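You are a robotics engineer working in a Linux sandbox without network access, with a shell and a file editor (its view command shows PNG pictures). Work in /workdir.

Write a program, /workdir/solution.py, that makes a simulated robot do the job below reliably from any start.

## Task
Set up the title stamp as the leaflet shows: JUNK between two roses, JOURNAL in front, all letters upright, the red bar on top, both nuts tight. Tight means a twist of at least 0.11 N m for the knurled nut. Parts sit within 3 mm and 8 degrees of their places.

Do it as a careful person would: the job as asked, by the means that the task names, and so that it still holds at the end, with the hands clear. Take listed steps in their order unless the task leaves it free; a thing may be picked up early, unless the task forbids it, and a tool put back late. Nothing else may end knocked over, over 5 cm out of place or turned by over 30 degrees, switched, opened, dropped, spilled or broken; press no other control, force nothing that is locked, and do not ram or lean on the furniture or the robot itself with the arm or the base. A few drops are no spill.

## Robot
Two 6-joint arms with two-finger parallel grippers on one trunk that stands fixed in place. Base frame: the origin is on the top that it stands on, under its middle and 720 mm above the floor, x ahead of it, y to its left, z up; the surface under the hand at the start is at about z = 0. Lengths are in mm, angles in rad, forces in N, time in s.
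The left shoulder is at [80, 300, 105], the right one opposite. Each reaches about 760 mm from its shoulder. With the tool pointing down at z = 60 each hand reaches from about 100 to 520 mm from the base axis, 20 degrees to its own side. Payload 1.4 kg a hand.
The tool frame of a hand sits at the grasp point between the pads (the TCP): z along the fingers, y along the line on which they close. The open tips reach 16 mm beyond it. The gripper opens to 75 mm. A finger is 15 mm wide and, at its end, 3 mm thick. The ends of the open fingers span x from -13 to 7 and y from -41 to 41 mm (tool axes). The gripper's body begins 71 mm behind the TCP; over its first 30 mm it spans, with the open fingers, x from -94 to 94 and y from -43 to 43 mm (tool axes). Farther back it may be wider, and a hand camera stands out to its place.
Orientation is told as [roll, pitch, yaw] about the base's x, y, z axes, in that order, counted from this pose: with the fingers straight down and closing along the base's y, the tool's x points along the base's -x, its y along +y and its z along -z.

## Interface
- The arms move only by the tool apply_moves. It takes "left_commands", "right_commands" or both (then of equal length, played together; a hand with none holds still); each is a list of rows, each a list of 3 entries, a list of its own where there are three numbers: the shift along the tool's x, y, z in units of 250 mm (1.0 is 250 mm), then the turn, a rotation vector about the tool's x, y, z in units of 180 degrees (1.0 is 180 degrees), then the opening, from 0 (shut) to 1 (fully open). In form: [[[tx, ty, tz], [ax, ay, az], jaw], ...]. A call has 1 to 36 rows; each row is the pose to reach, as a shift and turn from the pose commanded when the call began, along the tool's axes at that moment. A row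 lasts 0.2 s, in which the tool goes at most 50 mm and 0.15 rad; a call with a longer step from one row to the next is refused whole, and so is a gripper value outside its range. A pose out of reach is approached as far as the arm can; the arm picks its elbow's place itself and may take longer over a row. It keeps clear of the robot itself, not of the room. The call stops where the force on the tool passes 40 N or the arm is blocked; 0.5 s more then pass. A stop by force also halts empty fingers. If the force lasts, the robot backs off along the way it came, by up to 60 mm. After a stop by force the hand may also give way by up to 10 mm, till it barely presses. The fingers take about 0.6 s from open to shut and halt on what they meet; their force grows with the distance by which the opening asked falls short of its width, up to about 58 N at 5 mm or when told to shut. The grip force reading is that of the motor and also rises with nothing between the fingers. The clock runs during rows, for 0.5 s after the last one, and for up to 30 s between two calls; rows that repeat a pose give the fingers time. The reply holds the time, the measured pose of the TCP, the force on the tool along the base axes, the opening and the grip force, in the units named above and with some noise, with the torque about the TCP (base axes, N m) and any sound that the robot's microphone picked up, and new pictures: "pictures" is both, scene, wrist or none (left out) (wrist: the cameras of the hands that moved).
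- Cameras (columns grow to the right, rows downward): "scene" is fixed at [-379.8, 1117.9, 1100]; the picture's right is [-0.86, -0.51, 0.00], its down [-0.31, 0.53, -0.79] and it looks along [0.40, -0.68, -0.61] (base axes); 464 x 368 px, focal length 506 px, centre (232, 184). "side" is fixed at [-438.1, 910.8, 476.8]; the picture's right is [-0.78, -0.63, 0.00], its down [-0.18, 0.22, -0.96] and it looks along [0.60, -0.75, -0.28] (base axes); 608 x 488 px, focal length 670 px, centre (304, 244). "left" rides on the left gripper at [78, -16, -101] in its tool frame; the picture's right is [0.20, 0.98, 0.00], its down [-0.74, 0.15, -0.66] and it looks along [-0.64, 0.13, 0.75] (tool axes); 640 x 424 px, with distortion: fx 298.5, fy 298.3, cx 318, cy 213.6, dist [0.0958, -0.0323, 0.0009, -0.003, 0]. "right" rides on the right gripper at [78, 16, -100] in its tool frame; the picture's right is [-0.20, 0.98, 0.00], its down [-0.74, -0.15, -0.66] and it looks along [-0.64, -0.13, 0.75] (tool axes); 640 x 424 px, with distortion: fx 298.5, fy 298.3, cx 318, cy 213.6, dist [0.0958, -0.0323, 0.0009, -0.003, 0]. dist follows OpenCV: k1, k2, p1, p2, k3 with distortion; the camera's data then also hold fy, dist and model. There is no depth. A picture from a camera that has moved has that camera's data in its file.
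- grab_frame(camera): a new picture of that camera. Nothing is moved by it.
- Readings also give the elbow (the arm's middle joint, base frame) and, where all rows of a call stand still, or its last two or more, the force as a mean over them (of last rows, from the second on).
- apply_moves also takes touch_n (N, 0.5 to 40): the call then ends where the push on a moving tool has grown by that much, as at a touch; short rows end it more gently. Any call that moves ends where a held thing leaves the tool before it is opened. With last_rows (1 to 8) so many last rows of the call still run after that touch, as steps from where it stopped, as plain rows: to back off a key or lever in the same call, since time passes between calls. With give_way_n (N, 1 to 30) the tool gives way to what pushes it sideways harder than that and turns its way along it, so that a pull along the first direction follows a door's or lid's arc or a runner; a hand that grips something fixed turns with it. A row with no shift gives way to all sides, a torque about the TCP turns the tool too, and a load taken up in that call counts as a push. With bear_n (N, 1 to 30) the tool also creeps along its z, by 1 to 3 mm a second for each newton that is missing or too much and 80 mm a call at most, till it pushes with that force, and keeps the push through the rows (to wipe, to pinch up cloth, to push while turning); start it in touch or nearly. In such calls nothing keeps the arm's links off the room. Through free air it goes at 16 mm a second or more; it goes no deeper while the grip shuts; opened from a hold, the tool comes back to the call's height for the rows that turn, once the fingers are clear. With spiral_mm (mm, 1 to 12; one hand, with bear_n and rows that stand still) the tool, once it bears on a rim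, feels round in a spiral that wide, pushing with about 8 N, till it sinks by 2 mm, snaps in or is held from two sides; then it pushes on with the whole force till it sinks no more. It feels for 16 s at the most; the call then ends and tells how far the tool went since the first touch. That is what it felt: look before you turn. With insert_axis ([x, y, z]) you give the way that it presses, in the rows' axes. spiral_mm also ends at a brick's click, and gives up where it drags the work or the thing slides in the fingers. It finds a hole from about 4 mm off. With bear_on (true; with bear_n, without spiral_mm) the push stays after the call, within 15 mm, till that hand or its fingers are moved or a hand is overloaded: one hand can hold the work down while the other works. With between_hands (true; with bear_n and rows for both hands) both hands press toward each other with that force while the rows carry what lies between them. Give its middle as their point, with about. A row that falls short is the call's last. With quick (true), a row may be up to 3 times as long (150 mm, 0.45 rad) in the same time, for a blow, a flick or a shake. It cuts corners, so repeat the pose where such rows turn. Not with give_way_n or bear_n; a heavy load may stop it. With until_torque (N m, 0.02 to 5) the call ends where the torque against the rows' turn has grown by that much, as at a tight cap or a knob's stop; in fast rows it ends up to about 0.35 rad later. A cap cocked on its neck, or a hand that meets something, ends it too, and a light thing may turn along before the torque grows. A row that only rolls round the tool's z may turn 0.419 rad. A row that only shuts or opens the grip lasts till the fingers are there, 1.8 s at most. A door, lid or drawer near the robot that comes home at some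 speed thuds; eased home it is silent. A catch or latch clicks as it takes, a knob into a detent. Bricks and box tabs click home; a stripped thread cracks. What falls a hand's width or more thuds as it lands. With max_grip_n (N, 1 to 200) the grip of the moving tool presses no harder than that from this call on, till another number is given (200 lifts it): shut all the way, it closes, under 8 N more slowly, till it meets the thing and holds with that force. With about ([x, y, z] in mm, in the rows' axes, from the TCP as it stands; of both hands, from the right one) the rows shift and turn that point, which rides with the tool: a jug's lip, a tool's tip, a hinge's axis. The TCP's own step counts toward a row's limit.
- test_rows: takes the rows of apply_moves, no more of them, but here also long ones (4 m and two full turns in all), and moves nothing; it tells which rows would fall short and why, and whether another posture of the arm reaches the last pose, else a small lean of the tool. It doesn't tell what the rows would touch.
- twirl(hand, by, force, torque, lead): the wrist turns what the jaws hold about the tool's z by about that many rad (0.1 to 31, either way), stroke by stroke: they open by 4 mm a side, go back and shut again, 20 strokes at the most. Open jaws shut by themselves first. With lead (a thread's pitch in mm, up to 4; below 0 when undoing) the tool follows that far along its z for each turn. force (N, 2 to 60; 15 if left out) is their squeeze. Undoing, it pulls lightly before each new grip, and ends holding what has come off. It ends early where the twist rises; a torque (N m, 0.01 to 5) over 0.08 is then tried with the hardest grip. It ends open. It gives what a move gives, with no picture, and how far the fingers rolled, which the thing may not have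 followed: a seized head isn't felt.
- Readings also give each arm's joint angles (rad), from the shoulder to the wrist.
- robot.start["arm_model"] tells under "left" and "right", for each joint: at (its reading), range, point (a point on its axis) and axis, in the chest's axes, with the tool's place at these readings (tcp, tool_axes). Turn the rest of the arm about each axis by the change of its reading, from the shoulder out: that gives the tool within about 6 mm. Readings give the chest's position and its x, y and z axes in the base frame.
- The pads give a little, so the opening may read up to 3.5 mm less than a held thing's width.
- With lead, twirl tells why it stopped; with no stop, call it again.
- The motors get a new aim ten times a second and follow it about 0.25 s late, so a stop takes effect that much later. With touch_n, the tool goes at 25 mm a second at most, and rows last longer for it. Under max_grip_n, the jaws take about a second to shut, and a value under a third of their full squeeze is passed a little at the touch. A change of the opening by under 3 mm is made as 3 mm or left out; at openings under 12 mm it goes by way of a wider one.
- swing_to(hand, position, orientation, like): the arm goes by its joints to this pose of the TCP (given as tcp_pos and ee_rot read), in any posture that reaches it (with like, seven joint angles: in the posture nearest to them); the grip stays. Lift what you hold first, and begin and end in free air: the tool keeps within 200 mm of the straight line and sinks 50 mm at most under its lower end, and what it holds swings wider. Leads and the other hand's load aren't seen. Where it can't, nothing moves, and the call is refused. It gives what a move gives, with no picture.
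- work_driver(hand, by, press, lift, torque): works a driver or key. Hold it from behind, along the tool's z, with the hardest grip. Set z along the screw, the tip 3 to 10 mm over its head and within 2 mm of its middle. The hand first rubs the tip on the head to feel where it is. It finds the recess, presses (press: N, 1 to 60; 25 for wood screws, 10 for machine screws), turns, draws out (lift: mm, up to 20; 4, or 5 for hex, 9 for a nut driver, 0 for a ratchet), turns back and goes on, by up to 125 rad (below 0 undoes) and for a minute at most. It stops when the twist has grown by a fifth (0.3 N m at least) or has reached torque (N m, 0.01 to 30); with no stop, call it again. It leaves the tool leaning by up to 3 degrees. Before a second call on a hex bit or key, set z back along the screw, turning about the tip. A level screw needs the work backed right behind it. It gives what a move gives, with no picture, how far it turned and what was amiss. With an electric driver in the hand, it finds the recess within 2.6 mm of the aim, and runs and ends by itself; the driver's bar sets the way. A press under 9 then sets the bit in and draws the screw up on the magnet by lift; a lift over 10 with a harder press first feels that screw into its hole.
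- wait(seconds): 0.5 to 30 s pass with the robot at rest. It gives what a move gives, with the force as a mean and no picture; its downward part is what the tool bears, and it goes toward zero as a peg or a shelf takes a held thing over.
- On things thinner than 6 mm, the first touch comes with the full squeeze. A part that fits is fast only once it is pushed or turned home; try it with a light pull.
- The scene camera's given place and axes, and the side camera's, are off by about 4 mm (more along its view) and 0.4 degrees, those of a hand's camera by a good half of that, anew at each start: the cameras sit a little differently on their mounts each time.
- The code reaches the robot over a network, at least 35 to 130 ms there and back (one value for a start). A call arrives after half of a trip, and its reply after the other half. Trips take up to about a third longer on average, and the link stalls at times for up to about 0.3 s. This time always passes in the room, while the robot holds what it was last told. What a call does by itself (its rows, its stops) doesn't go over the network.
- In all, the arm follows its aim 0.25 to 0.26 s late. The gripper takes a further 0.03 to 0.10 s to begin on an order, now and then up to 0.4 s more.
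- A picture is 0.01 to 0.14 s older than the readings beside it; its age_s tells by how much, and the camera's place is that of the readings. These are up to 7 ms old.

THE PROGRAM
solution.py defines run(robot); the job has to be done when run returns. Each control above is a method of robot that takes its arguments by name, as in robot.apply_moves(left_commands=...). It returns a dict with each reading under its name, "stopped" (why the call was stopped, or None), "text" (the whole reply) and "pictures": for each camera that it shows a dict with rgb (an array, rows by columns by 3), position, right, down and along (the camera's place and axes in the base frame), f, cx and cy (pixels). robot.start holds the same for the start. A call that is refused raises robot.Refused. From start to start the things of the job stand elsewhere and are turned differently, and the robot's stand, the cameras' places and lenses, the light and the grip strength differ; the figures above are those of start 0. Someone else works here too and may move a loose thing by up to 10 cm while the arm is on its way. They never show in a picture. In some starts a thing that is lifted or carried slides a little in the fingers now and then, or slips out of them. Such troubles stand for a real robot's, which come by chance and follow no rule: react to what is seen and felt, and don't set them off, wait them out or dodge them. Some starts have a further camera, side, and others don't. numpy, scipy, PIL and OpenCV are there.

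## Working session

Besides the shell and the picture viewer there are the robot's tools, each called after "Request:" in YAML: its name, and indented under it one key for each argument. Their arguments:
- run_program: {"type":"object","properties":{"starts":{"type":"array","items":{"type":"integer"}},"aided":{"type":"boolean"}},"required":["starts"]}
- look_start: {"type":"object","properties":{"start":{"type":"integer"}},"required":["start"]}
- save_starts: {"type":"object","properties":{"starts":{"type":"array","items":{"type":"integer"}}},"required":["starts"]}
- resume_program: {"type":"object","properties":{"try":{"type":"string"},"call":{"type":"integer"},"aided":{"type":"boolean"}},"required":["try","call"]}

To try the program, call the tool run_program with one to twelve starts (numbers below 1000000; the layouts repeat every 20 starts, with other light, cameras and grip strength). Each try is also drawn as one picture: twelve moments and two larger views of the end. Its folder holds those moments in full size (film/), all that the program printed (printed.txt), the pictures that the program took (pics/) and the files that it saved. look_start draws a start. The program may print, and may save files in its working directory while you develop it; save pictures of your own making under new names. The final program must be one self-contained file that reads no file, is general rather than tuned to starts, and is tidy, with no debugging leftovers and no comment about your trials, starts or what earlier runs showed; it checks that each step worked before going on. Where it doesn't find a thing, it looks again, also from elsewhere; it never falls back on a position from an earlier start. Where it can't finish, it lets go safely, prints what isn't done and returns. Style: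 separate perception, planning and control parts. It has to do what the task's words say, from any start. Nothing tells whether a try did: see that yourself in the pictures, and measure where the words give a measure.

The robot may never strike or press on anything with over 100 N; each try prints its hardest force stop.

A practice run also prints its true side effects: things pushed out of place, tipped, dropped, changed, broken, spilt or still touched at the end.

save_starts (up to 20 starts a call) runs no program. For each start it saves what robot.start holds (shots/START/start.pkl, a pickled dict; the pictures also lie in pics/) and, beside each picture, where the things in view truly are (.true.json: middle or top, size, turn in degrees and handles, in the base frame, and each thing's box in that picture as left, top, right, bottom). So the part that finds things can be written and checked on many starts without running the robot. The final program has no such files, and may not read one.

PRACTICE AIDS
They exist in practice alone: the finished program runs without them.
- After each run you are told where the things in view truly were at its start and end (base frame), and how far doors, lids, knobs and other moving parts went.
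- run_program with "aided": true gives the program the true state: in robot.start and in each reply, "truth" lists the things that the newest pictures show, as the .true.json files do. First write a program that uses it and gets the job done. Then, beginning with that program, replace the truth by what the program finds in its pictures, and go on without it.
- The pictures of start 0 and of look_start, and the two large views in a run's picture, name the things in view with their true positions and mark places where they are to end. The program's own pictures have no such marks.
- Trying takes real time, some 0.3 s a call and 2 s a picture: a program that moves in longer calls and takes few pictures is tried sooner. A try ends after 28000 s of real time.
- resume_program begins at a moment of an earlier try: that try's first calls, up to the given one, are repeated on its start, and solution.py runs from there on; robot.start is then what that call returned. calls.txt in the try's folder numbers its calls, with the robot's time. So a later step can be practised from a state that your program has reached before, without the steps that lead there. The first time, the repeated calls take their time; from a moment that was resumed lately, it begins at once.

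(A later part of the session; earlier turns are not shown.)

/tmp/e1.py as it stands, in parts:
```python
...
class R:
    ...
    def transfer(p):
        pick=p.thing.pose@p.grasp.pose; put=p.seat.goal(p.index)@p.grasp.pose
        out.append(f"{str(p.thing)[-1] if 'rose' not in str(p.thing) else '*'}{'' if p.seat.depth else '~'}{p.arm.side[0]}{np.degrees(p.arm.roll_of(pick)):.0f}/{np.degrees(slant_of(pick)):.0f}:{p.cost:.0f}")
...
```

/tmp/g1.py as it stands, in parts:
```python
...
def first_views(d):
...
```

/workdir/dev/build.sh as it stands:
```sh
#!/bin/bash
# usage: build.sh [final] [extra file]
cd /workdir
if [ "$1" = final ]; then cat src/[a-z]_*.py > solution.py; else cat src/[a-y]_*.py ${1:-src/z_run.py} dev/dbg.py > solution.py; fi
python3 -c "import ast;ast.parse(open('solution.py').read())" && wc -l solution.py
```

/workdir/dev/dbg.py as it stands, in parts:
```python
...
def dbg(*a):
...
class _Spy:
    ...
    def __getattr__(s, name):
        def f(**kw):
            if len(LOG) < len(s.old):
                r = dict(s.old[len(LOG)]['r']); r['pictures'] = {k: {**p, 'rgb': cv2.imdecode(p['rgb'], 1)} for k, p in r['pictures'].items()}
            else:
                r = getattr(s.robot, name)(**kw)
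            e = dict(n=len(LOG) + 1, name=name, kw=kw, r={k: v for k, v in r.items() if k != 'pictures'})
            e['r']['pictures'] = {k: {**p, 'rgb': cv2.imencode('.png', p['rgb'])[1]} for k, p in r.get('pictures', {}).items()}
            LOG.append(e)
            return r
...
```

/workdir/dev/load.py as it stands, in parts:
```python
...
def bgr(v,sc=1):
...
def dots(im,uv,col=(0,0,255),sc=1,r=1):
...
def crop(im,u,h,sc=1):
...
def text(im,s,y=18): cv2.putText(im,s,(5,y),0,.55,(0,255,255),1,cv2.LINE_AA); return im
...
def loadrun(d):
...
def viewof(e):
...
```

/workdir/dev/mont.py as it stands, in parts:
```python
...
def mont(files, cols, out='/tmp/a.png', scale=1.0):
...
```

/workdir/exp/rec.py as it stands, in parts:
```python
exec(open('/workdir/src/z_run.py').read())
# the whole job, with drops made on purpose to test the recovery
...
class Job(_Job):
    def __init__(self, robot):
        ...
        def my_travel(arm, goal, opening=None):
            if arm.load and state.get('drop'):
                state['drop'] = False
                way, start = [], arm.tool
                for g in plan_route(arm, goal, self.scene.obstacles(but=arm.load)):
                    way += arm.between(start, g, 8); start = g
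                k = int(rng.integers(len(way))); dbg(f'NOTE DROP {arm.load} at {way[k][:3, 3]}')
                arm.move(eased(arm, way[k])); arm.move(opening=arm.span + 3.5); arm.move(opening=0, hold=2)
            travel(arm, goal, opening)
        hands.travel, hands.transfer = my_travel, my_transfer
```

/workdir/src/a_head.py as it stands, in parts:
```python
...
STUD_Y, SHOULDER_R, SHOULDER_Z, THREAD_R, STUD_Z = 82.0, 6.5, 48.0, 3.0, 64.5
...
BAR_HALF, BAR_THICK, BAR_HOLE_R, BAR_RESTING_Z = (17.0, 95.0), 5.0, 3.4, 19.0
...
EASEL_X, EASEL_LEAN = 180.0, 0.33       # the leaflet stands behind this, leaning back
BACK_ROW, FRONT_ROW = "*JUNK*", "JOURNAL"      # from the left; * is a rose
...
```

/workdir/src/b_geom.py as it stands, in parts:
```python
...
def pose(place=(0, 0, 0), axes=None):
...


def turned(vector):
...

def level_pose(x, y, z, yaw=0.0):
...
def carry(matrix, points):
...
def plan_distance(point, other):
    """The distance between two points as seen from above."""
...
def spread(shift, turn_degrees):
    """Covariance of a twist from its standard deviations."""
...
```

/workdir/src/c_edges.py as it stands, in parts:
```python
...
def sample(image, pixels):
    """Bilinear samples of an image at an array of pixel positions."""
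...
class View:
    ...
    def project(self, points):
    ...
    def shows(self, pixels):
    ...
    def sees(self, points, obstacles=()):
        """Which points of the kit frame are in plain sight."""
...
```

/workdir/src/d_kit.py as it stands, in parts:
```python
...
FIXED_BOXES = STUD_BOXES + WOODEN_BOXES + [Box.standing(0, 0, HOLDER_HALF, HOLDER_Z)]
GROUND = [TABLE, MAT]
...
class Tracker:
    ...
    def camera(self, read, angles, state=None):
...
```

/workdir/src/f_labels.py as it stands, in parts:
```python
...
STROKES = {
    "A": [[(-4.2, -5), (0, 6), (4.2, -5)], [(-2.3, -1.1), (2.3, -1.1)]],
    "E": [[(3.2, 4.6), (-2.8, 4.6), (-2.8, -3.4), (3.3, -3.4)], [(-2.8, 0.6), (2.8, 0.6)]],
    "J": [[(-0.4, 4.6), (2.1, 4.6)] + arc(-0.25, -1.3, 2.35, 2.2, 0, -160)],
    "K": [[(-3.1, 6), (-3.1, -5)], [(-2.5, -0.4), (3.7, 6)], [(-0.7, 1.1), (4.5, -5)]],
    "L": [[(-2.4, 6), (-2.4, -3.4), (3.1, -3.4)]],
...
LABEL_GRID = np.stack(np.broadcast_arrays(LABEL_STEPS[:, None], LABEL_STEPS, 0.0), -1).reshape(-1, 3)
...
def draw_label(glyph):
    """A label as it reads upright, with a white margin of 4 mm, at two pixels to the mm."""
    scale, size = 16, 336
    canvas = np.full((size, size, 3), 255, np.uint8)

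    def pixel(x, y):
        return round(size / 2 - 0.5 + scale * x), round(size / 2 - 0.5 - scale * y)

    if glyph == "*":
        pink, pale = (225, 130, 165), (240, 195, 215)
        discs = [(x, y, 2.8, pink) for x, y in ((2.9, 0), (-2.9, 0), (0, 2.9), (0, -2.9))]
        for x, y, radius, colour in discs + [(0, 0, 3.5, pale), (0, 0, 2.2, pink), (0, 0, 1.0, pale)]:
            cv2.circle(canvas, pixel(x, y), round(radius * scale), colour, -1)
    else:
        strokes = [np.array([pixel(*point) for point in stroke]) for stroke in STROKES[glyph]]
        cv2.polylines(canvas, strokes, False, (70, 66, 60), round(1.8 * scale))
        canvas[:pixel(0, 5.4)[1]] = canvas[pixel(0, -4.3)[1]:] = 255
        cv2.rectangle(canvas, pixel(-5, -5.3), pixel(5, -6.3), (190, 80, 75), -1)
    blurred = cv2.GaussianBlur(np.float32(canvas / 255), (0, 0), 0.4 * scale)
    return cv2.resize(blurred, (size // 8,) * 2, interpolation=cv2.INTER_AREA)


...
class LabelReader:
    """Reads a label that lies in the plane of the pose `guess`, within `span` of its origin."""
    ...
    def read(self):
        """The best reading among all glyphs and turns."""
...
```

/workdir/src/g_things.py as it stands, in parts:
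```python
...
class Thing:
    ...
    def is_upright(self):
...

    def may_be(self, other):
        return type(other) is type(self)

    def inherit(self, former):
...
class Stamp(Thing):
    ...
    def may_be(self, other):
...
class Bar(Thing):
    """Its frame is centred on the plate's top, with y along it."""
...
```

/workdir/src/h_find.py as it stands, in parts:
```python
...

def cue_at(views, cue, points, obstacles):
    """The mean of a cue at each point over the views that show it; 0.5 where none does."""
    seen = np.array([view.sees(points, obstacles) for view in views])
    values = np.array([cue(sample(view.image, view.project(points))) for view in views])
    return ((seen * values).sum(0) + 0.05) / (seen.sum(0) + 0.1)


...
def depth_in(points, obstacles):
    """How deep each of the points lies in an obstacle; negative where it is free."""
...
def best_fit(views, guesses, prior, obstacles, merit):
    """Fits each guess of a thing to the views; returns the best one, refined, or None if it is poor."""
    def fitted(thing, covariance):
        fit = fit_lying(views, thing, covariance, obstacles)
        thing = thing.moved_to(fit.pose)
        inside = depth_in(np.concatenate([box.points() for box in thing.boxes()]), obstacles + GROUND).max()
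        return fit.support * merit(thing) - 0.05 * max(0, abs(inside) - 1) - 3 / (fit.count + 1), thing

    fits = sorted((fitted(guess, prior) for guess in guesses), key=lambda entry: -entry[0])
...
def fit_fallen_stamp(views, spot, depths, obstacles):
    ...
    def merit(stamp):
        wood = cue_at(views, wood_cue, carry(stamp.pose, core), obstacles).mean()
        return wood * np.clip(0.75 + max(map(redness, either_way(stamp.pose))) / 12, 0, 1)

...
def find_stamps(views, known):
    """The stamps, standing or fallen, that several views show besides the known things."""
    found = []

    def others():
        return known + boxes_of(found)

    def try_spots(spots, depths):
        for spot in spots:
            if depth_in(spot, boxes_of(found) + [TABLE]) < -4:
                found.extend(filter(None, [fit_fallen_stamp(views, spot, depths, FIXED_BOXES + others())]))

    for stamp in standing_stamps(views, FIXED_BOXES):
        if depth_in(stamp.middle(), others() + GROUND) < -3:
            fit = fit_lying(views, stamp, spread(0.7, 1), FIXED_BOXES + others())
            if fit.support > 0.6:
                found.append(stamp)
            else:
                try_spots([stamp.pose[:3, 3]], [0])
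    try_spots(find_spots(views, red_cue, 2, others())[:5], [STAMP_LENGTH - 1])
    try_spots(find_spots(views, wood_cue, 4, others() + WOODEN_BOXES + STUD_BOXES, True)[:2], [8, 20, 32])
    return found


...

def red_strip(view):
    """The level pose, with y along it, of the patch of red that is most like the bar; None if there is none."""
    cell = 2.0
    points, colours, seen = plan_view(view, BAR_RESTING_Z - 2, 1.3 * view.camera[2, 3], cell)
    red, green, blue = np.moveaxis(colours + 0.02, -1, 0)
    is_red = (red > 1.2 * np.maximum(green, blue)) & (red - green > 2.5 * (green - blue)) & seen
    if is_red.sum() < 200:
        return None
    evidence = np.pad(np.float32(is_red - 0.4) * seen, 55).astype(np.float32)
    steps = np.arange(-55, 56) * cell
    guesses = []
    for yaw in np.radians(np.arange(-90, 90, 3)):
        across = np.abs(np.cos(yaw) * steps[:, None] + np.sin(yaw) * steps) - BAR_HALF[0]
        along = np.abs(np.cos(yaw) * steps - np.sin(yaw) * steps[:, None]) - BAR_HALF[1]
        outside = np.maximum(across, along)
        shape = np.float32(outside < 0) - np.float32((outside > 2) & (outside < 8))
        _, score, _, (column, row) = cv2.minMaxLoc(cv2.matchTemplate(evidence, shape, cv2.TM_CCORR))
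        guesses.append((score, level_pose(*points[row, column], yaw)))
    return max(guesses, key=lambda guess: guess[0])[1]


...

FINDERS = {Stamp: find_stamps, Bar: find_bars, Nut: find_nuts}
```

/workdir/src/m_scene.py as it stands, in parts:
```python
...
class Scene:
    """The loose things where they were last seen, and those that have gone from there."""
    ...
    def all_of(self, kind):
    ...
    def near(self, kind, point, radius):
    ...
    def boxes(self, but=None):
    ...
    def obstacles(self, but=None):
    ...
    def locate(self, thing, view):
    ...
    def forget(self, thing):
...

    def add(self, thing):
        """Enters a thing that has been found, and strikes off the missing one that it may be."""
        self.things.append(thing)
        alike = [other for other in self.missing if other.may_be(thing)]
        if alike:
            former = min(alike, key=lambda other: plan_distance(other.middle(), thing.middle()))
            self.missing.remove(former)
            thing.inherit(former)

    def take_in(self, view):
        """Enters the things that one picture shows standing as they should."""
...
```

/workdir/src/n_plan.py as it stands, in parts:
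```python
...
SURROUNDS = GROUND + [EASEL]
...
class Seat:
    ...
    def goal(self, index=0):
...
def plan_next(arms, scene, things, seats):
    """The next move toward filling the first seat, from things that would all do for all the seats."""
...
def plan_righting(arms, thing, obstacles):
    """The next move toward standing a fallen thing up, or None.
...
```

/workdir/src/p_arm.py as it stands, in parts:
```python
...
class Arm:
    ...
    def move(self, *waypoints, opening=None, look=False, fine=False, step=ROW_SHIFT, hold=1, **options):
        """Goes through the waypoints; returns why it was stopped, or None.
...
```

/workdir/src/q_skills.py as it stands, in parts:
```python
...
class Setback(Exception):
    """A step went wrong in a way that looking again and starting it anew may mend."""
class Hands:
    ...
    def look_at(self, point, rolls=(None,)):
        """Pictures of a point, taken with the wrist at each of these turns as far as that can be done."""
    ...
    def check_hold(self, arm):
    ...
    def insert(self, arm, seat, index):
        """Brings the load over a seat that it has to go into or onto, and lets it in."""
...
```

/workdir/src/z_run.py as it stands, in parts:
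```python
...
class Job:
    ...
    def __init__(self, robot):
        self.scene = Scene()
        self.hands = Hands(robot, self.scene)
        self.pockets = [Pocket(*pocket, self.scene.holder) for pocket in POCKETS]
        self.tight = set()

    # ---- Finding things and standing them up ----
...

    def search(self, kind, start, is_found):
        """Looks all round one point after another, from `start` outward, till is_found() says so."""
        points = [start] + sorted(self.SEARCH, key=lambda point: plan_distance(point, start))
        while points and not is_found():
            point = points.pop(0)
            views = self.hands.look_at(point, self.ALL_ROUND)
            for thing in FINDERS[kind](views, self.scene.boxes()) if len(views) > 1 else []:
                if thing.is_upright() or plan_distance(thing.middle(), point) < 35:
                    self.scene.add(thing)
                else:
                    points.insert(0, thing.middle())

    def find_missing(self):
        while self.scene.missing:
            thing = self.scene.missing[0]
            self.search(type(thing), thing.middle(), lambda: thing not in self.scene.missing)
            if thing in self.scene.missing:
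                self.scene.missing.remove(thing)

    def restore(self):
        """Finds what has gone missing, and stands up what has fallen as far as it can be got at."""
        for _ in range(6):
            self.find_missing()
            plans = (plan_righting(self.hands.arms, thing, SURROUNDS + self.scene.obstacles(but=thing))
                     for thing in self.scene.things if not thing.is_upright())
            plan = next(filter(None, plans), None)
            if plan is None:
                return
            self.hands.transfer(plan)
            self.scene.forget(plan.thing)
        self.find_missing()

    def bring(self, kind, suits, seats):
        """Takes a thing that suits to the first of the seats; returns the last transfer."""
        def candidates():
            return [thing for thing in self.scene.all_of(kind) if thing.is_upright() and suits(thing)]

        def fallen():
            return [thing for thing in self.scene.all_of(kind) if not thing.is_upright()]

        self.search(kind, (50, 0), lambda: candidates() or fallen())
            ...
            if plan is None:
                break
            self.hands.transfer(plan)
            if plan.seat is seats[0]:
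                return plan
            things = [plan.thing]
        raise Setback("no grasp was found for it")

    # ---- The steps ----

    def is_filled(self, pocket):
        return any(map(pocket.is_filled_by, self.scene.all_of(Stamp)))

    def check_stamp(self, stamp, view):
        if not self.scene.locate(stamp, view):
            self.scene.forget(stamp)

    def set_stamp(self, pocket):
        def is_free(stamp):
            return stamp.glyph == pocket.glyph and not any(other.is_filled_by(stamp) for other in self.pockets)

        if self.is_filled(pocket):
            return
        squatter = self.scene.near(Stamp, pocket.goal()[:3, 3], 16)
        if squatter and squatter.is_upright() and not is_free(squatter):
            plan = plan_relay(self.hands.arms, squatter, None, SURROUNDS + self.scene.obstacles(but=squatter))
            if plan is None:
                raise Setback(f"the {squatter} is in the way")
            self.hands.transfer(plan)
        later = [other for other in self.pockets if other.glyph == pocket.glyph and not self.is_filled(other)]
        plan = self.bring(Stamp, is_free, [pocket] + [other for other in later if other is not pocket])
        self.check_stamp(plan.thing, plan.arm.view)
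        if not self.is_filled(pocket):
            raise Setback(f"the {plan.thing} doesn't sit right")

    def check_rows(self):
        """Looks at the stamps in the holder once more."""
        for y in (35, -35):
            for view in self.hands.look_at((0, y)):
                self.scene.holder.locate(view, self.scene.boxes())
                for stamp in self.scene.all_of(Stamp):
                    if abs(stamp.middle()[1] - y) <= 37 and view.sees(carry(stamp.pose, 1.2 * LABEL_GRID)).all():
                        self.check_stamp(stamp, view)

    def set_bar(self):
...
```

```bash
cd /workdir && export OMP_NUM_THREADS=1 && python3 - <<'EOF'
p='src/h_find.py'; s=open(p).read()
s=s.replace('''def cue_at(views, cue, points, obstacles):
    """The mean of a cue at each point over the views that show it; 0.5 where none does."""''','''def cue_at(views, cue, points, obstacles, unseen=0.5):
    """The mean of a cue at each point over the views that show it, or `unseen` where none does."""''')
s=s.replace("return ((seen * values).sum(0) + 0.05) / (seen.sum(0) + 0.1)","return ((seen * values).sum(0) + 0.1 * unseen) / (seen.sum(0) + 0.1)")
s=s.replace("wood = cue_at(views, wood_cue, carry(stamp.pose, core), obstacles).mean()","wood = cue_at(views, wood_cue, carry(stamp.pose, core), obstacles, 0.8).mean()")
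s=s.replace('''        inside = depth_in(np.concatenate([box.points() for box in thing.boxes()]), obstacles + GROUND).max()
        return fit.support * merit(thing) - 0.05 * max(0, abs(inside) - 1) - 3 / (fit.count + 1), thing
''','''        points = np.concatenate([box.points() for box in thing.boxes()])
        inside = depth_in(points, obstacles + GROUND).max()
        astray = max(-inside, inside - 4, depth_in(points, FIXED_BOXES + GROUND).max())     # afloat, or in something
        return fit.support * merit(thing) - 0.05 * max(0, astray - 1) - 3 / (fit.count + 1), thing
''')
a=s.index('def red_strip('); b=s.index('FINDERS =')
s=s[:a]+'''def red_strip(views, z):
    """How well the red in the views fits a level strip of the bar's size at this height, and its best pose."""
    cell, evidence = 2.0, 0
    middle = np.mean([carry(view.camera, (0, -60, 200)) for view in views], axis=0)
    steps = np.arange(-110, 111) * cell
    points = np.stack(np.broadcast_arrays(middle[0] + steps[:, None], middle[1] + steps, float(z)), -1)
    for view in views:
        pixels = view.project(points)
        red, green, blue = np.moveaxis(sample(view.image, pixels) + 0.02, -1, 0)
        is_red = (red > 1.2 * np.maximum(green, blue)) & (red - green > 2.5 * (green - blue))
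        evidence += np.float32(is_red - 0.4) * view.shows(pixels) * (points[..., 0] < EASEL_X)
    if (evidence > 0).sum() < 200:
        return 0.0, None
    steps, guesses = np.arange(-55, 56) * cell, []
    for yaw in np.radians(np.arange(-90, 90, 3)):
        across = np.abs(np.cos(yaw) * steps[:, None] + np.sin(yaw) * steps) - BAR_HALF[0]
        along = np.abs(np.cos(yaw) * steps - np.sin(yaw) * steps[:, None]) - BAR_HALF[1]
        outside = np.maximum(across, along)
        shape = np.float32(outside < 0) - np.float32((outside > 2) & (outside < 8))
        _, score, _, (column, row) = cv2.minMaxLoc(cv2.matchTemplate(np.pad(evidence, 55), shape, cv2.TM_CCORR))
        guesses.append((score, level_pose(*points[row, column], yaw)))
    return max(guesses, key=lambda guess: guess[0])


def find_bars(views, known):
    """The bar, in a list, if the views show enough of it. One view will do only while it lies flat and low."""
    heights, turns = [BAR_RESTING_Z - 2], [(0, roll, 0) for roll in (0, 15, -15)]
    if len(views) > 1:
        heights += [30, 43, 56, 69]
        turns += [(0, roll, 0) for roll in (40, -40, 102, -102, 127, -127)]
        turns += [(pitch, roll, 0) for pitch in (8, -8, 17, -17) for roll in (0, 18, -18)]
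    strips = sorted((red_strip(views, z) for z in heights), key=lambda strip: -strip[0])[:2]
    guesses = [Bar(strip @ turned(np.radians(turn))) for score, strip in strips if score > 0 for turn in turns]

    def merit(bar):
        ends = carry(bar.pose, [(0, STUD_Y, 0), (0, -STUD_Y, 0)])
        return float(any(view.sees(ends).any() for view in views))

    bar = guesses and best_fit(views, guesses, spread((4, 5, 4), (3, 8, 2)), FIXED_BOXES + known, merit)
    return [bar] if bar else []


'''+s[b:]
open(p,'w').write(s)
EOF
cp src/h_find.py /tmp/h_new.py
(python3 /tmp/g10.py Bar 0 > /tmp/o0 2>&1 & python3 /tmp/g10.py Bar 1 > /tmp/o1 2>&1; wait); sort -n /tmp/o0 /tmp/o1 | cut -c1-130
```

```text
{'hit': 10} 89
{'hit': 9} 82
```

```bash
cd /workdir && export OMP_NUM_THREADS=1 && python3 - <<'EOF'
p='src/h_find.py'; s=open(p).read()
s=s.replace('''True)[:2], [8, 20, 32])
    return found
''','''True)[:2], [8, 20, 32])
    return [stamp for stamp in found if stamp.glyph or not stamp.is_upright()]
''')
open(p,'w').write(s)

p='src/g_things.py'; s=open(p).read()
s=s.replace('''    def may_be(self, other):
        return type(other) is type(self)
''','''    def is_made_up_for_by(self, found):
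        """Whether finding that thing ends the search for this one."""
        return type(found) is type(self)
''')
s=s.replace('''    def may_be(self, other):
        return super().may_be(other) and (self.glyph == other.glyph or None in (self.glyph, other.glyph))
''','''    def is_made_up_for_by(self, found):
        """Fallen stamps can't be told apart, so any will do but a spare one."""
        return isinstance(found, Stamp) and (found.glyph in (None, self.glyph, *BACK_ROW, *FRONT_ROW) or not self.glyph)
''')
open(p,'w').write(s)

p='src/m_scene.py'; s=open(p).read()
s=s.replace("if other.may_be(thing)]","if other.is_made_up_for_by(thing)]")
s=s.replace('''    def add(self, thing):''','''    def fallen(self, kind=Thing):
        return [thing for thing in self.all_of(kind) if not thing.is_upright()]

    def check_stamps(self, views, point):
        """Forgets the standing stamps round a point whose labels don't show where they should."""
        for stamp in self.all_of(Stamp):
            if stamp.glyph and plan_distance(stamp.middle(), point) < 45:
                label = carry(stamp.pose, 1.2 * LABEL_GRID[::5])
                clear = [view for view in views if view.sees(label, self.obstacles(but=stamp)).all()]
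                if clear and not any(self.locate(stamp, view) for view in clear):
                    self.forget(stamp)

    def add(self, thing):''')
open(p,'w').write(s)

p='src/z_run.py'; s=open(p).read()
a=s.index('    def search(self, kind'); b=s.index('    # ---- The steps ----')
s=s[:a]+'''    def search(self, kind, start, is_found):
        """Looks all round one point after another, from `start` outward, till is_found() says so.

        After each sweep of the whole mat that was in vain, the next takes other points; after the last, none.
        """
        grid = [np.add(point, shift) for shift in self.sweeps[:1] for point in self.SEARCH]
        points = [start] + sorted(grid, key=lambda point: plan_distance(point, start))
        for _ in range(2 * len(points)):
            if not points or is_found():
                break
            point = points.pop(0)
            views = self.hands.look_at(point, self.ALL_ROUND)
            if len(views) < 2:
                continue
            if kind is Stamp:
                self.scene.check_stamps(views, point)
            for thing in FINDERS[kind](views, self.scene.boxes()):
                if thing.is_upright() or plan_distance(thing.middle(), point) < 35:
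                    self.scene.add(thing)
                else:
                    points.insert(0, thing.middle())
        if not is_found():
            del self.sweeps[:1]

    def find(self, thing):
        """Searches for a missing thing till it, or something else that has fallen, turns up."""
        fallen = self.scene.fallen()

        def is_found():
            return thing not in self.scene.missing or self.scene.fallen() != fallen

        self.search(type(thing), thing.middle(), is_found)
        if not is_found():
            self.scene.missing.remove(thing)

    def free(self, things):
        """Takes one of the things out into the open, upright if that can be done at once; False if none can be got."""
        for thing in things:
            plan = plan_righting(self.hands.arms, thing, SURROUNDS + self.scene.obstacles(but=thing))
            if plan:
                self.hands.transfer(plan)
                self.scene.forget(thing)
                self.find(thing)
                return True
        return False

    def restore(self):
        """Finds what has gone missing, and stands up what has fallen as far as it can be got at."""
        for _ in range(10):
            if not self.free(self.scene.fallen()):
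                if not self.scene.missing:
                    return
                self.find(self.scene.missing[0])

    def bring(self, kind, suits, seats):
        """Takes a thing that suits to the first of the seats; returns the last transfer."""
        def candidates():
            return [thing for thing in self.scene.all_of(kind) if thing.is_upright() and suits(thing)]

        self.search(kind, seats[0].goal()[:3, 3], lambda: candidates() or self.scene.fallen(kind))
        things = candidates()
        if not things:
            raise Setback("it lies where the hand can't get at it" if self.scene.fallen(kind) else "it wasn't found")
        for _ in range(3):
            plan = plan_next(self.hands.arms, self.scene, things, seats)
            if plan is None:
                self.free(things)
                break
            self.hands.transfer(plan)
            if plan.seat is seats[0]:
                return plan
            things = [plan.thing]
        raise Setback("no grasp was found for it")

'''+s[b:]
s=s.replace('''        self.tight = set()
''','''        self.sweeps, self.tight = [(0, 0), (30, 45), (-15, -45)], set()
''')
s=s.replace('''    def check_stamp(self, stamp, view):
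        if not self.scene.locate(stamp, view):
            self.scene.forget(stamp)

''','')
s=s.replace('''        self.check_stamp(plan.thing, plan.arm.view)
''','''        if not self.scene.locate(plan.thing, plan.arm.view):
            self.scene.forget(plan.thing)
''')
s=s.replace('''                for stamp in self.scene.all_of(Stamp):
                    if abs(stamp.middle()[1] - y) <= 37 and view.sees(carry(stamp.pose, 1.2 * LABEL_GRID)).all():
                        self.check_stamp(stamp, view)
''','''                self.scene.check_stamps([view], (0, y))
''')
open(p,'w').write(s)

p='dev/dbg.py'; s=open(p).read()
s=s.replace('''        def f(**kw):
''','''        def f(**kw):
            if _time.time() - _T0 > globals().get('CAP', 2700): raise RuntimeError('wall time cap')
''')
open(p,'w').write(s)

p='exp/rec.py'; s=open(p).read()
s=s.replace("arm.move(opening=0, hold=2)\n","arm.move(opening=0, hold=2, look=True); hands.check_hold(arm)\n")
open(p,'w').write(s)
EOF
cat /tmp/e2.py; cat /tmp/e1.py
```

```text
# offline planning test: righting the recorded drops
src=open('/tmp/e1.py').read(); exec(src[:src.index("if __name__")])
import os
cases=pickle.load(open('/tmp/drops.pkl','rb'))
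if not os.path.exists('/tmp/found.pkl'):
    F={}
    for i,c in enumerate(cases):
        if c['tilt']<8: continue
        V=[viewof(e) for e in c['E']][:3]; sc=Scene(); sc.things=things_of(c['E'][0])
        kind=Bar if 'bar' in c['name'] else Nut if 'nut' in c['name'] else Stamp
        res=[t for t in FINDERS[kind](V,sc.boxes()) if np.linalg.norm((carry(t.pose,(0,0,12)) if kind is Bar else t.middle())-c['c'])<6]
        if res: F[i]=(kind.__name__,res[0].pose)
    pickle.dump(F,open('/tmp/found.pkl','wb'))
F=pickle.load(open('/tmp/found.pkl','rb')); starts={}
for i,(kind,P) in F.items():
    if len(sys.argv)>1 and str(i) not in sys.argv[1:]: continue
    c=cases[i]
    if c['s'] not in starts: D,L=loadrun(f"016_start{c['s']}"); starts[c['s']]=D['start'],D['o']
    job=make(*starts[c['s']]); job.scene.things=things_of(c['E'][0]); t=globals()[kind](P); job.scene.things.append(t)
    if c['tilt']>170 and kind=='Nut': t.pose=t.turned_over()
    s=f"{i} {kind[0]} {t.middle().round().astype(int)} t{np.degrees(tilt_of(t.pose)):.0f}"; t0=time.time()
    for k in range(4):
        if t.is_upright() or k and tilt_of(t.pose)<np.radians(50 if kind=='Bar' else 20): break
        p=plan_righting(job.hands.arms,t,SURROUNDS+job.scene.obstacles(but=t))
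        if p is None: s+=' NONE'; break
        g=p.grasp; s+=f" |{p.arm.side[0]} w{g.width:.0f}+{g.room} {np.degrees(slant_of(t.pose@g.pose)):.0f}>{np.degrees(slant_of(p.seat.goal()@g.pose)):.0f} c{p.cost:.0f}"
        t.pose=p.seat.goal(); s+=f" t{np.degrees(tilt_of(t.pose)):.0f}@{t.middle()[0]:.0f},{t.middle()[1]:.0f}"
    print(s,f'{time.time()-t0:.0f}s',flush=True)
# offline planning test: normal job
exec(open('/workdir/dev/load.py').read())
exec(open('/workdir/src/z_run.py').read())
class R:
    n=0
    def test_rows(s,**k): R.n+=1; return {'text':'every row is in reach'}
def make(st,o):
    r=R(); r.start=st; job=Job(r)
    for a in job.hands.arms: a.tracker=Tracker(a.kinematics,pose(o)); a.tool=inverse(pose(o))@a.tool
    return job
if __name__=='__main__':
  for s in map(int,sys.argv[1:]):
    st=pickle.load(open(f'/workdir/shots/{s}/start.pkl','rb')); T=log5(s)[0]['truth']; o=log5(s)[1]; job=make(st,o)
    for t in T:
        c=np.array(t['centre'])-o; yaw=np.radians(t['yaw']+90)
        if 'stamp' in t['name']: job.scene.things.append(Stamp(level_pose(c[0],c[1],48,yaw),tname(t)))
        elif 'bar' in t['name']: job.scene.things.append(Bar(level_pose(c[0],c[1],c[2]-12,yaw)))
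        elif 'nut' in t['name']: job.scene.things.append(Nut(level_pose(c[0],c[1],17,0)))
    out=[]; t0=time.time(); R.n=0
    def transfer(p):
        pick=p.thing.pose@p.grasp.pose; put=p.seat.goal(p.index)@p.grasp.pose
        out.append(f"{str(p.thing)[-1] if 'rose' not in str(p.thing) else '*'}{'' if p.seat.depth else '~'}{p.arm.side[0]}{np.degrees(p.arm.roll_of(pick)):.0f}/{np.degrees(slant_of(pick)):.0f}:{p.cost:.0f}")
        p.thing.pose=p.seat.goal(p.index)
    job.hands.transfer=transfer; job.scene.locate=lambda *a:True; job.hands.tighten=lambda *a:None; job.hands.look_at=lambda *a:[0]; Nut.locate_on_stud=lambda *a:True
    for p in job.pockets: job.set_stamp(p)
    job.set_bar(); job.set_nut(82); job.set_nut(-82)
    looks=[(p,r) for p in Job.SURVEY+Job.SEARCH for r in (None,)+Job.ALL_ROUND if plan_look(job.hands.arms,p,r) is None]
    print('layout',s,o,f'{time.time()-t0:.0f}s tests {R.n}',*out,'no look:',looks)
```

```bash
cd /workdir && export OMP_NUM_THREADS=1 && (python3 /tmp/e1.py 0 2 3 5 6 8 9 12 13 14 16 18 > /tmp/o0 2>&1 & python3 /tmp/e2.py > /tmp/o1 2>&1; wait); cut -c1-260 /tmp/o0 | sed 's/no look.*//' | head -14; grep -c . /tmp/o1; grep NONE /tmp/o1 | cut -c1-150; awk '{n=gsub(/\|/,"|"); c[$2" "n]++} END{for(k in c) print k,c[k]}' /tmp/o1 | sort | tr '\n' ';'
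```

```text
layout 0 [275.  30.   0.] 5s tests 45 *l-6/0:1 Jr68/8:3 U~r80/0:7 Ul64/0:2 Nl22/0:1 Kr83/0:3 *r-36/0:2 Jl-8/0:1 Ol-83/0:2 U~l-64/0:7 Ul-26/0:1 Rr54/0:3 Nl6/0:1 Al-57/0:1 Lr63/0:2 rl40/0:2 tl20/0:1 tr-29/0:2 
layout 2 [275. -20.   0.] 4s tests 47 *l6/0:1 Jl-83/0:2 U~r5/0:8 Ul66/0:2 Nl34/0:2 Kr95/0:3 *r-25/0:2 Jr-11/0:2 Ol-69/0:1 U~l-56/0:7 Ul-27/0:1 Rr62/0:2 Nl17/0:1 Al-48/0:4 Lr72/0:2 rr-41/0:3 tl0/0:2 tr-21/0:2 
layout 3 [275. -70.   0.] 4s tests 44 *l17/0:1 Jr96/0:3 Ur-57/8:4 Nl43/8:4 Kr106/0:4 *r-11/0:2 Jl-70/0:1 Ol-57/0:1 U~r-72/0:7 Ur-64/0:2 Rr72/0:2 Nl27/8:4 Ar27/8:3 Lr83/0:2 rr-35/0:2 tl-26/0:2 tr-13/0:1 
layout 5 [275. -20.   0.] 4s tests 47 *l6/0:1 Jl-83/0:2 U~r5/0:8 Ul66/0:2 Nl34/0:2 Kr95/0:3 *r-25/0:2 Jr-11/0:2 Ol-69/0:1 U~l-56/0:7 Ul-27/0:1 Rr62/0:2 Nl17/0:1 Al-48/0:4 Lr72/0:2 rr-60/20:6 tl28/0:2 tr71/0:2 
layout 6 [ 275. -120.    0.] 5s tests 39 *l27/8:3 Jr110/0:4 Ur-53/0:3 Nl36/16:8 Kr116/0:5 *r5/0:2 Jl34/0:2 Ol-48/8:4 U~r-60/0:7 Ur-65/0:2 Rr83/0:2 Nr117/0:6 Ar31/0:2 Lr95/0:3 rr-29/0:1 tr13/0:3 tr-4/0:1 
layout 8 [275.  30.   0.] 6s tests 46 *l-6/0:1 Jr68/8:3 U~r80/0:7 Ul-26/0:1 Nl22/0:1 Kr83/0:3 *r-36/0:2 Jl31/0:1 Ol-83/0:2 U~l-64/0:7 Ul-26/0:1 Rr54/0:3 Nl6/0:1 Al-57/0:1 Lr63/0:2 rl32/0:2 tl20/0:1 tr-1/0:2 
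layout 9 [275. -20.   0.] 4s tests 47 *l6/0:1 Jl-83/0:2 U~r5/0:8 Ul66/0:2 Nl34/0:2 Kr95/0:3 *r-25/0:2 Jr-11/0:2 Ol-69/0:1 U~l-56/0:7 Ul-27/0:1 Rr63/0:2 Nl17/0:1 Al-48/0:4 Lr72/0:2 rr-14/10:4 tl27/0:2 tr-21/0:2 
layout 12 [225.  30.   0.] 5s tests 91 *l-7/0:1 Jr60/0:3 U~r-61/0:9 Ul73/0:2 Nl7/0:1 Kr81/0:3 *r47/0:2 Jl-101/0:2 Ol-81/0:1 U~l-58/0:6 Ul-18/0:1 Rr48/0:2 Nl29/0:6 Al-49/0:1 Lr57/0:2 rl45/0:2 tl23/0:1 tr27/0:1 
layout 13 [275. -70.   0.] 4s tests 44 *l17/0:1 Jr96/0:3 Ur-57/8:4 Nl43/8:4 Kr106/0:4 *r-11/0:2 Jl-70/0:1 Ol-57/0:1 U~r-72/0:7 Ur-64/0:2 Rr72/0:2 Nl27/8:4 Ar27/8:3 Lr83/0:2 rr-32/0:1 tl-26/0:2 tr-13/0:1 
layout 14 [225.  30.   0.] 5s tests 91 *l-7/0:1 Jr60/0:3 U~r77/0:7 Ul-18/0:1 Nl7/0:1 Kr81/0:3 *r47/0:2 Jl-101/0:2 Ol-81/0:1 U~l-58/0:6 Ul-18/0:1 Rr48/0:2 Nl29/0:6 Al-49/0:1 Lr57/0:2 rl34/20:5 tl23/0:1 tr25/0:1 
layout 16 [275. -20.   0.] 4s tests 47 *l6/0:1 Jl-83/0:2 U~r5/0:8 Ul66/0:2 Nl34/0:2 Kr95/0:3 *r-25/0:2 Jr-11/0:2 Ol-69/0:1 U~l-56/0:7 Ul-27/0:1 Rr63/0:2 Nl17/0:1 Al-48/0:4 Lr72/0:2 rr-37/0:2 tl27/0:2 tr4/0:1 
layout 18 [275. -20.   0.] 4s tests 47 *l6/0:1 Jl-83/0:2 U~r5/0:8 Ul66/0:2 Nl34/0:2 Kr95/0:3 *r-25/0:2 Jr-10/0:2 Ol-69/0:1 U~l-56/0:7 Ul-27/0:1 Rr63/0:2 Nl17/0:1 Al-48/0:4 Lr72/0:2 rr-66/20:6 tl-65/0:2 tr-21/0:2 
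35
B 0 1;B 1 1;N 1 1;N 2 1;S 1 17;S 2 14;
```

```bash
cd /workdir && export OMP_NUM_THREADS=1 && (python3 /tmp/g10.py Stamp 0 > /tmp/o0 2>&1 & python3 /tmp/g10.py Stamp 1 > /tmp/o1 2>&1; wait); sort -n /tmp/o0 /tmp/o1 | cut -c1-130
```

```text
{'hit': 34, 'miss': 5, 'bad': 1} 451
{'hit': 37, 'miss': 2} 387
1 17 27  MISS[-34, 145, 27] t34 off48
7 17 1198  MISS[-34, 145, 27] t34 off6
8 17 1205  MISS[-34, 145, 27] t34 off70
73 28 178  BAD[20, 120, 17] t91 d5 dt1
115 36 239  MISS[-21, 164, 36] t36 off72
119 36 340  MISS[-21, 163, 35] t38 off26
120 36 343  MISS[-21, 163, 35] t38 off65
121 36 347  MISS[-21, 163, 35] t38 off72
```

```bash
cd /workdir && export OMP_NUM_THREADS=1 && cat > /tmp/g14.py <<'EOF'
# offline survey on logged first views
__name__='x'
exec(open('/tmp/g1.py').read())
for d in sys.argv[1:]:
    st,o,L=first_views(d); sc=Scene(); k=0; t0=time.time()
    for n,e in L.items():
        if e.get('camera') is None or 'lock' in e or n<4 or e['tool'][2,3]<110 or e['tool'][2,3]>142 or e['tool'][0,3]>150 or e['r'][e['side']+'_width']>1: continue
        sc.take_in(viewof(e)); k+=1
    b=[t for t in st['truth'] if 'bar' in t['name']][0]; B=sc.all_of(Bar)
    print(d[4:],k,len(sc.all_of(Stamp)),len(sc.all_of(Nut)),(b['centre']-o-carry(B[0].pose,(0,0,12))).round(1) if B else 'NOBAR',f'{time.time()-t0:.0f}s',end=' | ')
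EOF
(python3 /tmp/g14.py 021_start19 021_start24 021_start26 021_start28 021_start34 020_start{3,6,7,9,10,12,13,14,15,17,18,19} > /tmp/o2 2>&1 & python3 /tmp/g10.py Nut 0 > /tmp/o0 2>&1; python3 /tmp/g10.py Nut 1 > /tmp/o1 2>&1; wait); cat /tmp/o2; echo; sort -n /tmp/o0 /tmp/o1 | cut -c1-130
```

```text
start19 7 15 2 [-0.4 -0.6  0.8] 3s | start24 7 15 2 [ 1.1  0.3 -1.6] 3s | start26 7 15 2 [ 0.5  0.2 -1. ] 3s | start28 7 15 2 [-0.9 -1.4  1.2] 3s | start34 7 15 2 [ 1.   0.5 -1. ] 3s | start3 7 15 2 [ 0.3  0.  -0.6] 3s | start6 7 15 2 [ 1.2  0.7 -1.7] 3s | start7 7 15 2 [-0.4 -0.6  0.4] 3s | start9 7 15 2 [ 0.1 -0.3 -0.3] 3s | start10 7 15 2 [ 0.8  0.4 -1.3] 3s | start12 7 15 2 [ 1.1  0.6 -1.7] 3s | start13 7 15 2 [-2.7 -1.7  3.5] 2s | start14 7 15 2 [ 1.2  0.5 -1.2] 3s | start15 7 15 2 [ 1.   0.6 -1.3] 3s | start17 7 15 2 [ 0.5  0.3 -0.7] 3s | start18 7 15 2 [ 0.8  0.5 -1.5] 3s | start19 7 15 2 [-0.7 -0.9  1.1] 2s | 
{'hit': 2, 'bad': 2, 'miss': 1} 37
{'hit': 3, 'miss': 1, 'bad': 1} 32
100 32 762  BAD[168, -249, 12] t61 d106 dt-29 BAD[168, -288, 12] t61 d144 dt-29 MISS[191, -146, 11] t90 off71
101 32 786  MISS[191, -146, 11] t90 off6
103 32 783  BAD[160, -143, 20] t50 d33 dt-40
```

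```bash
cd /workdir && export OMP_NUM_THREADS=1 && cat > /tmp/g15.py <<'EOF'
__name__='x'
exec(open('/tmp/g1.py').read())
ims=[]
for d in sys.argv[1:]:
    st,o,L=first_views(d); sc=Scene(); V=[]
    for n,e in L.items():
        if e.get('camera') is None or n<4 or e['tool'][2,3]<110 or e['tool'][2,3]>142 or e['tool'][0,3]>150 or e['r'][e['side']+'_width']>1: continue
        V.append(viewof(e)); sc.take_in(V[-1])
    T=[t for t in st['truth'] if 'stamp' in t['name']]; print(d,len(T),end=' ')
    for t in T:
        c=t['centre']-o
        if not sc.near(Stamp,c,5):
            print(t['name'],c,end=' ')
            for v in V:
                if v.sees([(c[0],c[1],48)]).all() and plan_distance(v.camera[:3,3],c)<200:
                    l=LabelReader(v,pose((c[0],c[1],48)),4).read(); print(l.glyph,'%.2f %.2f'%(l.score,l.margin),end='; '); ims.append(crop(bgr(v,3),v.project(np.array([c[0],c[1],48.])),25,3))
    print()
if ims: mont(ims,8)
EOF
python3 /tmp/g15.py 021_start19 021_start24 020_start3 020_start12 | cut -c1-200
```

```text
021_start19 13 
021_start24 13 
020_start3 13 
020_start12 13 
```

```bash
cd /workdir && export OMP_NUM_THREADS=1 && sed -i "s/T=\[t for t in st\['truth'\] if 'stamp' in t\['name'\]\]; print(d,len(T),end=' ')/T=[dict(name='E',centre=o+(35,195,27))]; print(d,[(s.glyph,s.middle()[:2].round()) for s in sc.all_of(Stamp) if s.glyph in 'EMS'],end=' ')/" /tmp/g15.py && python3 /tmp/g15.py 021_start19 021_start24 020_start3 020_start12 | cut -c1-200
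```

```text
021_start19 [('S', array([ -25., -145.])), ('E', array([ 35., 195.]))] 
021_start24 [('S', array([ -25., -145.])), ('E', array([ 35., 195.]))] 
020_start3 [('S', array([ -25., -145.])), ('E', array([ 35., 195.]))] 
020_start12 [('S', array([ -25., -145.])), ('E', array([ 35., 195.]))] 
```

```bash
cd /workdir && export OMP_NUM_THREADS=1 && cat > /tmp/g16.py <<'EOF'
__name__='x'
exec(open('/tmp/g1.py').read())
st,o,L=first_views('021_start19'); sc=Scene(); V=[]
for n,e in L.items():
    if e.get('camera') is None or n<4 or e['tool'][2,3]<110 or e['tool'][2,3]>142 or e['tool'][0,3]>150 or e['r'][e['side']+'_width']>1: continue
    v=viewof(e); sc.take_in(v); im=bgr(v)
    dots(im,v.project(np.array([s.pose[:3,3] for s in sc.all_of(Stamp)])),(0,255,0),r=3); V.append(im[:340])
print([(s.glyph,*s.middle()[:2].round().astype(int).tolist()) for s in sc.all_of(Stamp)])
mont([V[0],V[1],V[-2],V[-1]],2)
EOF
python3 /tmp/g16.py
```

```text
[('R', 35, -145), ('S', -25, -145), ('U', -25, -295), ('*', -25, -195), ('J', -25, -245), ('L', 35, -195), ('K', 35, -295), ('E', 35, 195), ('N', 35, 245), ('A', -25, 145), ('N', -25, 195), ('U', 35, 145), ('O', -25, 245), ('J', -25, 295), ('*', 35, 295)]
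```

View /tmp/a.png

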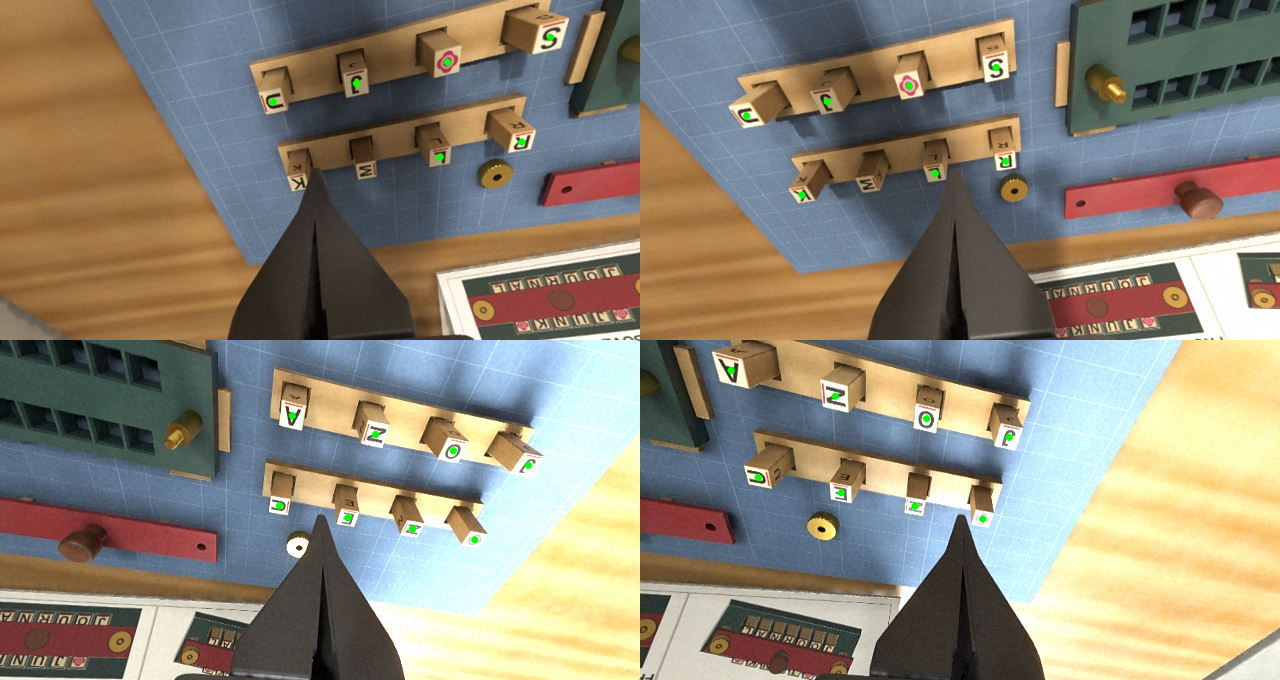

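```bash
cd /workdir && export OMP_NUM_THREADS=1 && cat > /tmp/g17.py <<'EOF'
exec(open('/workdir/dev/load.py').read())
D,L=loadrun('021_start24'); c=np.array([35,-245,48.]); R=[]
for n,e in L.items():
    if e.get('camera') is not None and np.linalg.norm(e['camera'][:3,3]-c)<175:
        v=viewof(e)
        if v.sees(c+1.3*LABEL_GRID).all(): R.append((np.linalg.norm(e['camera'][:3,3]-c),n,v))
ims=[]
for d,n,v in sorted(R,key=lambda r:r[0])[::3][:6]:
    g=np.arange(-10,10,.1); P=np.stack(np.broadcast_arrays(c[0]-g[:,None],c[1]-g,48.),-1)
    l=LabelReader(v,pose(c),4).read(); ims.append(text((sample(v.image,v.project(P))[...,::-1]*255).astype(np.uint8).copy(),f'{l.glyph} {l.score:.2f} {l.margin:.2f}'))
ims.append(cv2.resize((draw_label('M')[1:-1,1:-1,::-1]*255).astype(np.uint8),(200,200),interpolation=cv2.INTER_CUBIC))
mont(ims,7)
EOF
python3 /tmp/g17.py
```

```text
(no output)
```

View /tmp/a.png

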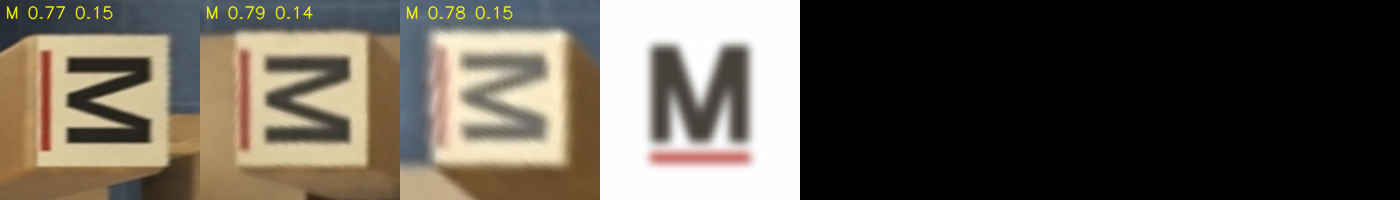

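```bash
cd /workdir && export OMP_NUM_THREADS=1 && python3 - <<'EOF'
p='src/f_labels.py'; s=open(p).read()
old=s[s.index('        strokes = [np.array([pixel(*point)'):s.index('        cv2.rectangle(canvas, pixel(-5, -5.3)')]
new='''        font = 0.88 if glyph == "M" else 1.0        # the wide M is printed smaller
        strokes = [np.array([pixel(font * x, font * y) for x, y in stroke]) for stroke in STROKES[glyph]]
        cv2.polylines(canvas, strokes, False, (70, 66, 60), round(1.8 * font * scale))
        canvas[:pixel(0, 5.4 * font)[1]] = canvas[pixel(0, -4.3 * font)[1]:] = 255
'''
open(p,'w').write(s.replace(old,new))
EOF
sed -i "s/ims.append(text((sample/print(l.glyph,l.score,l.margin); ims.append(text((sample/" /tmp/g17.py; python3 /tmp/g17.py; python3 /tmp/g14.py 021_start19 021_start24 021_start26 021_start28 021_start34 020_start{3,6,7,9,10,12,13,14,15,17,18,19} | tr '|' '\n' | awk '{printf "%s ",$3}'; dev/build.sh exp/rec.py
```

```text
M 0.91531265 0.29096168
M 0.92512536 0.2801234
M 0.89590406 0.2646709
16 16 16 16 16 16 16 16 16 16 16 16 16 16 16 16 16  2317 solution.py
```

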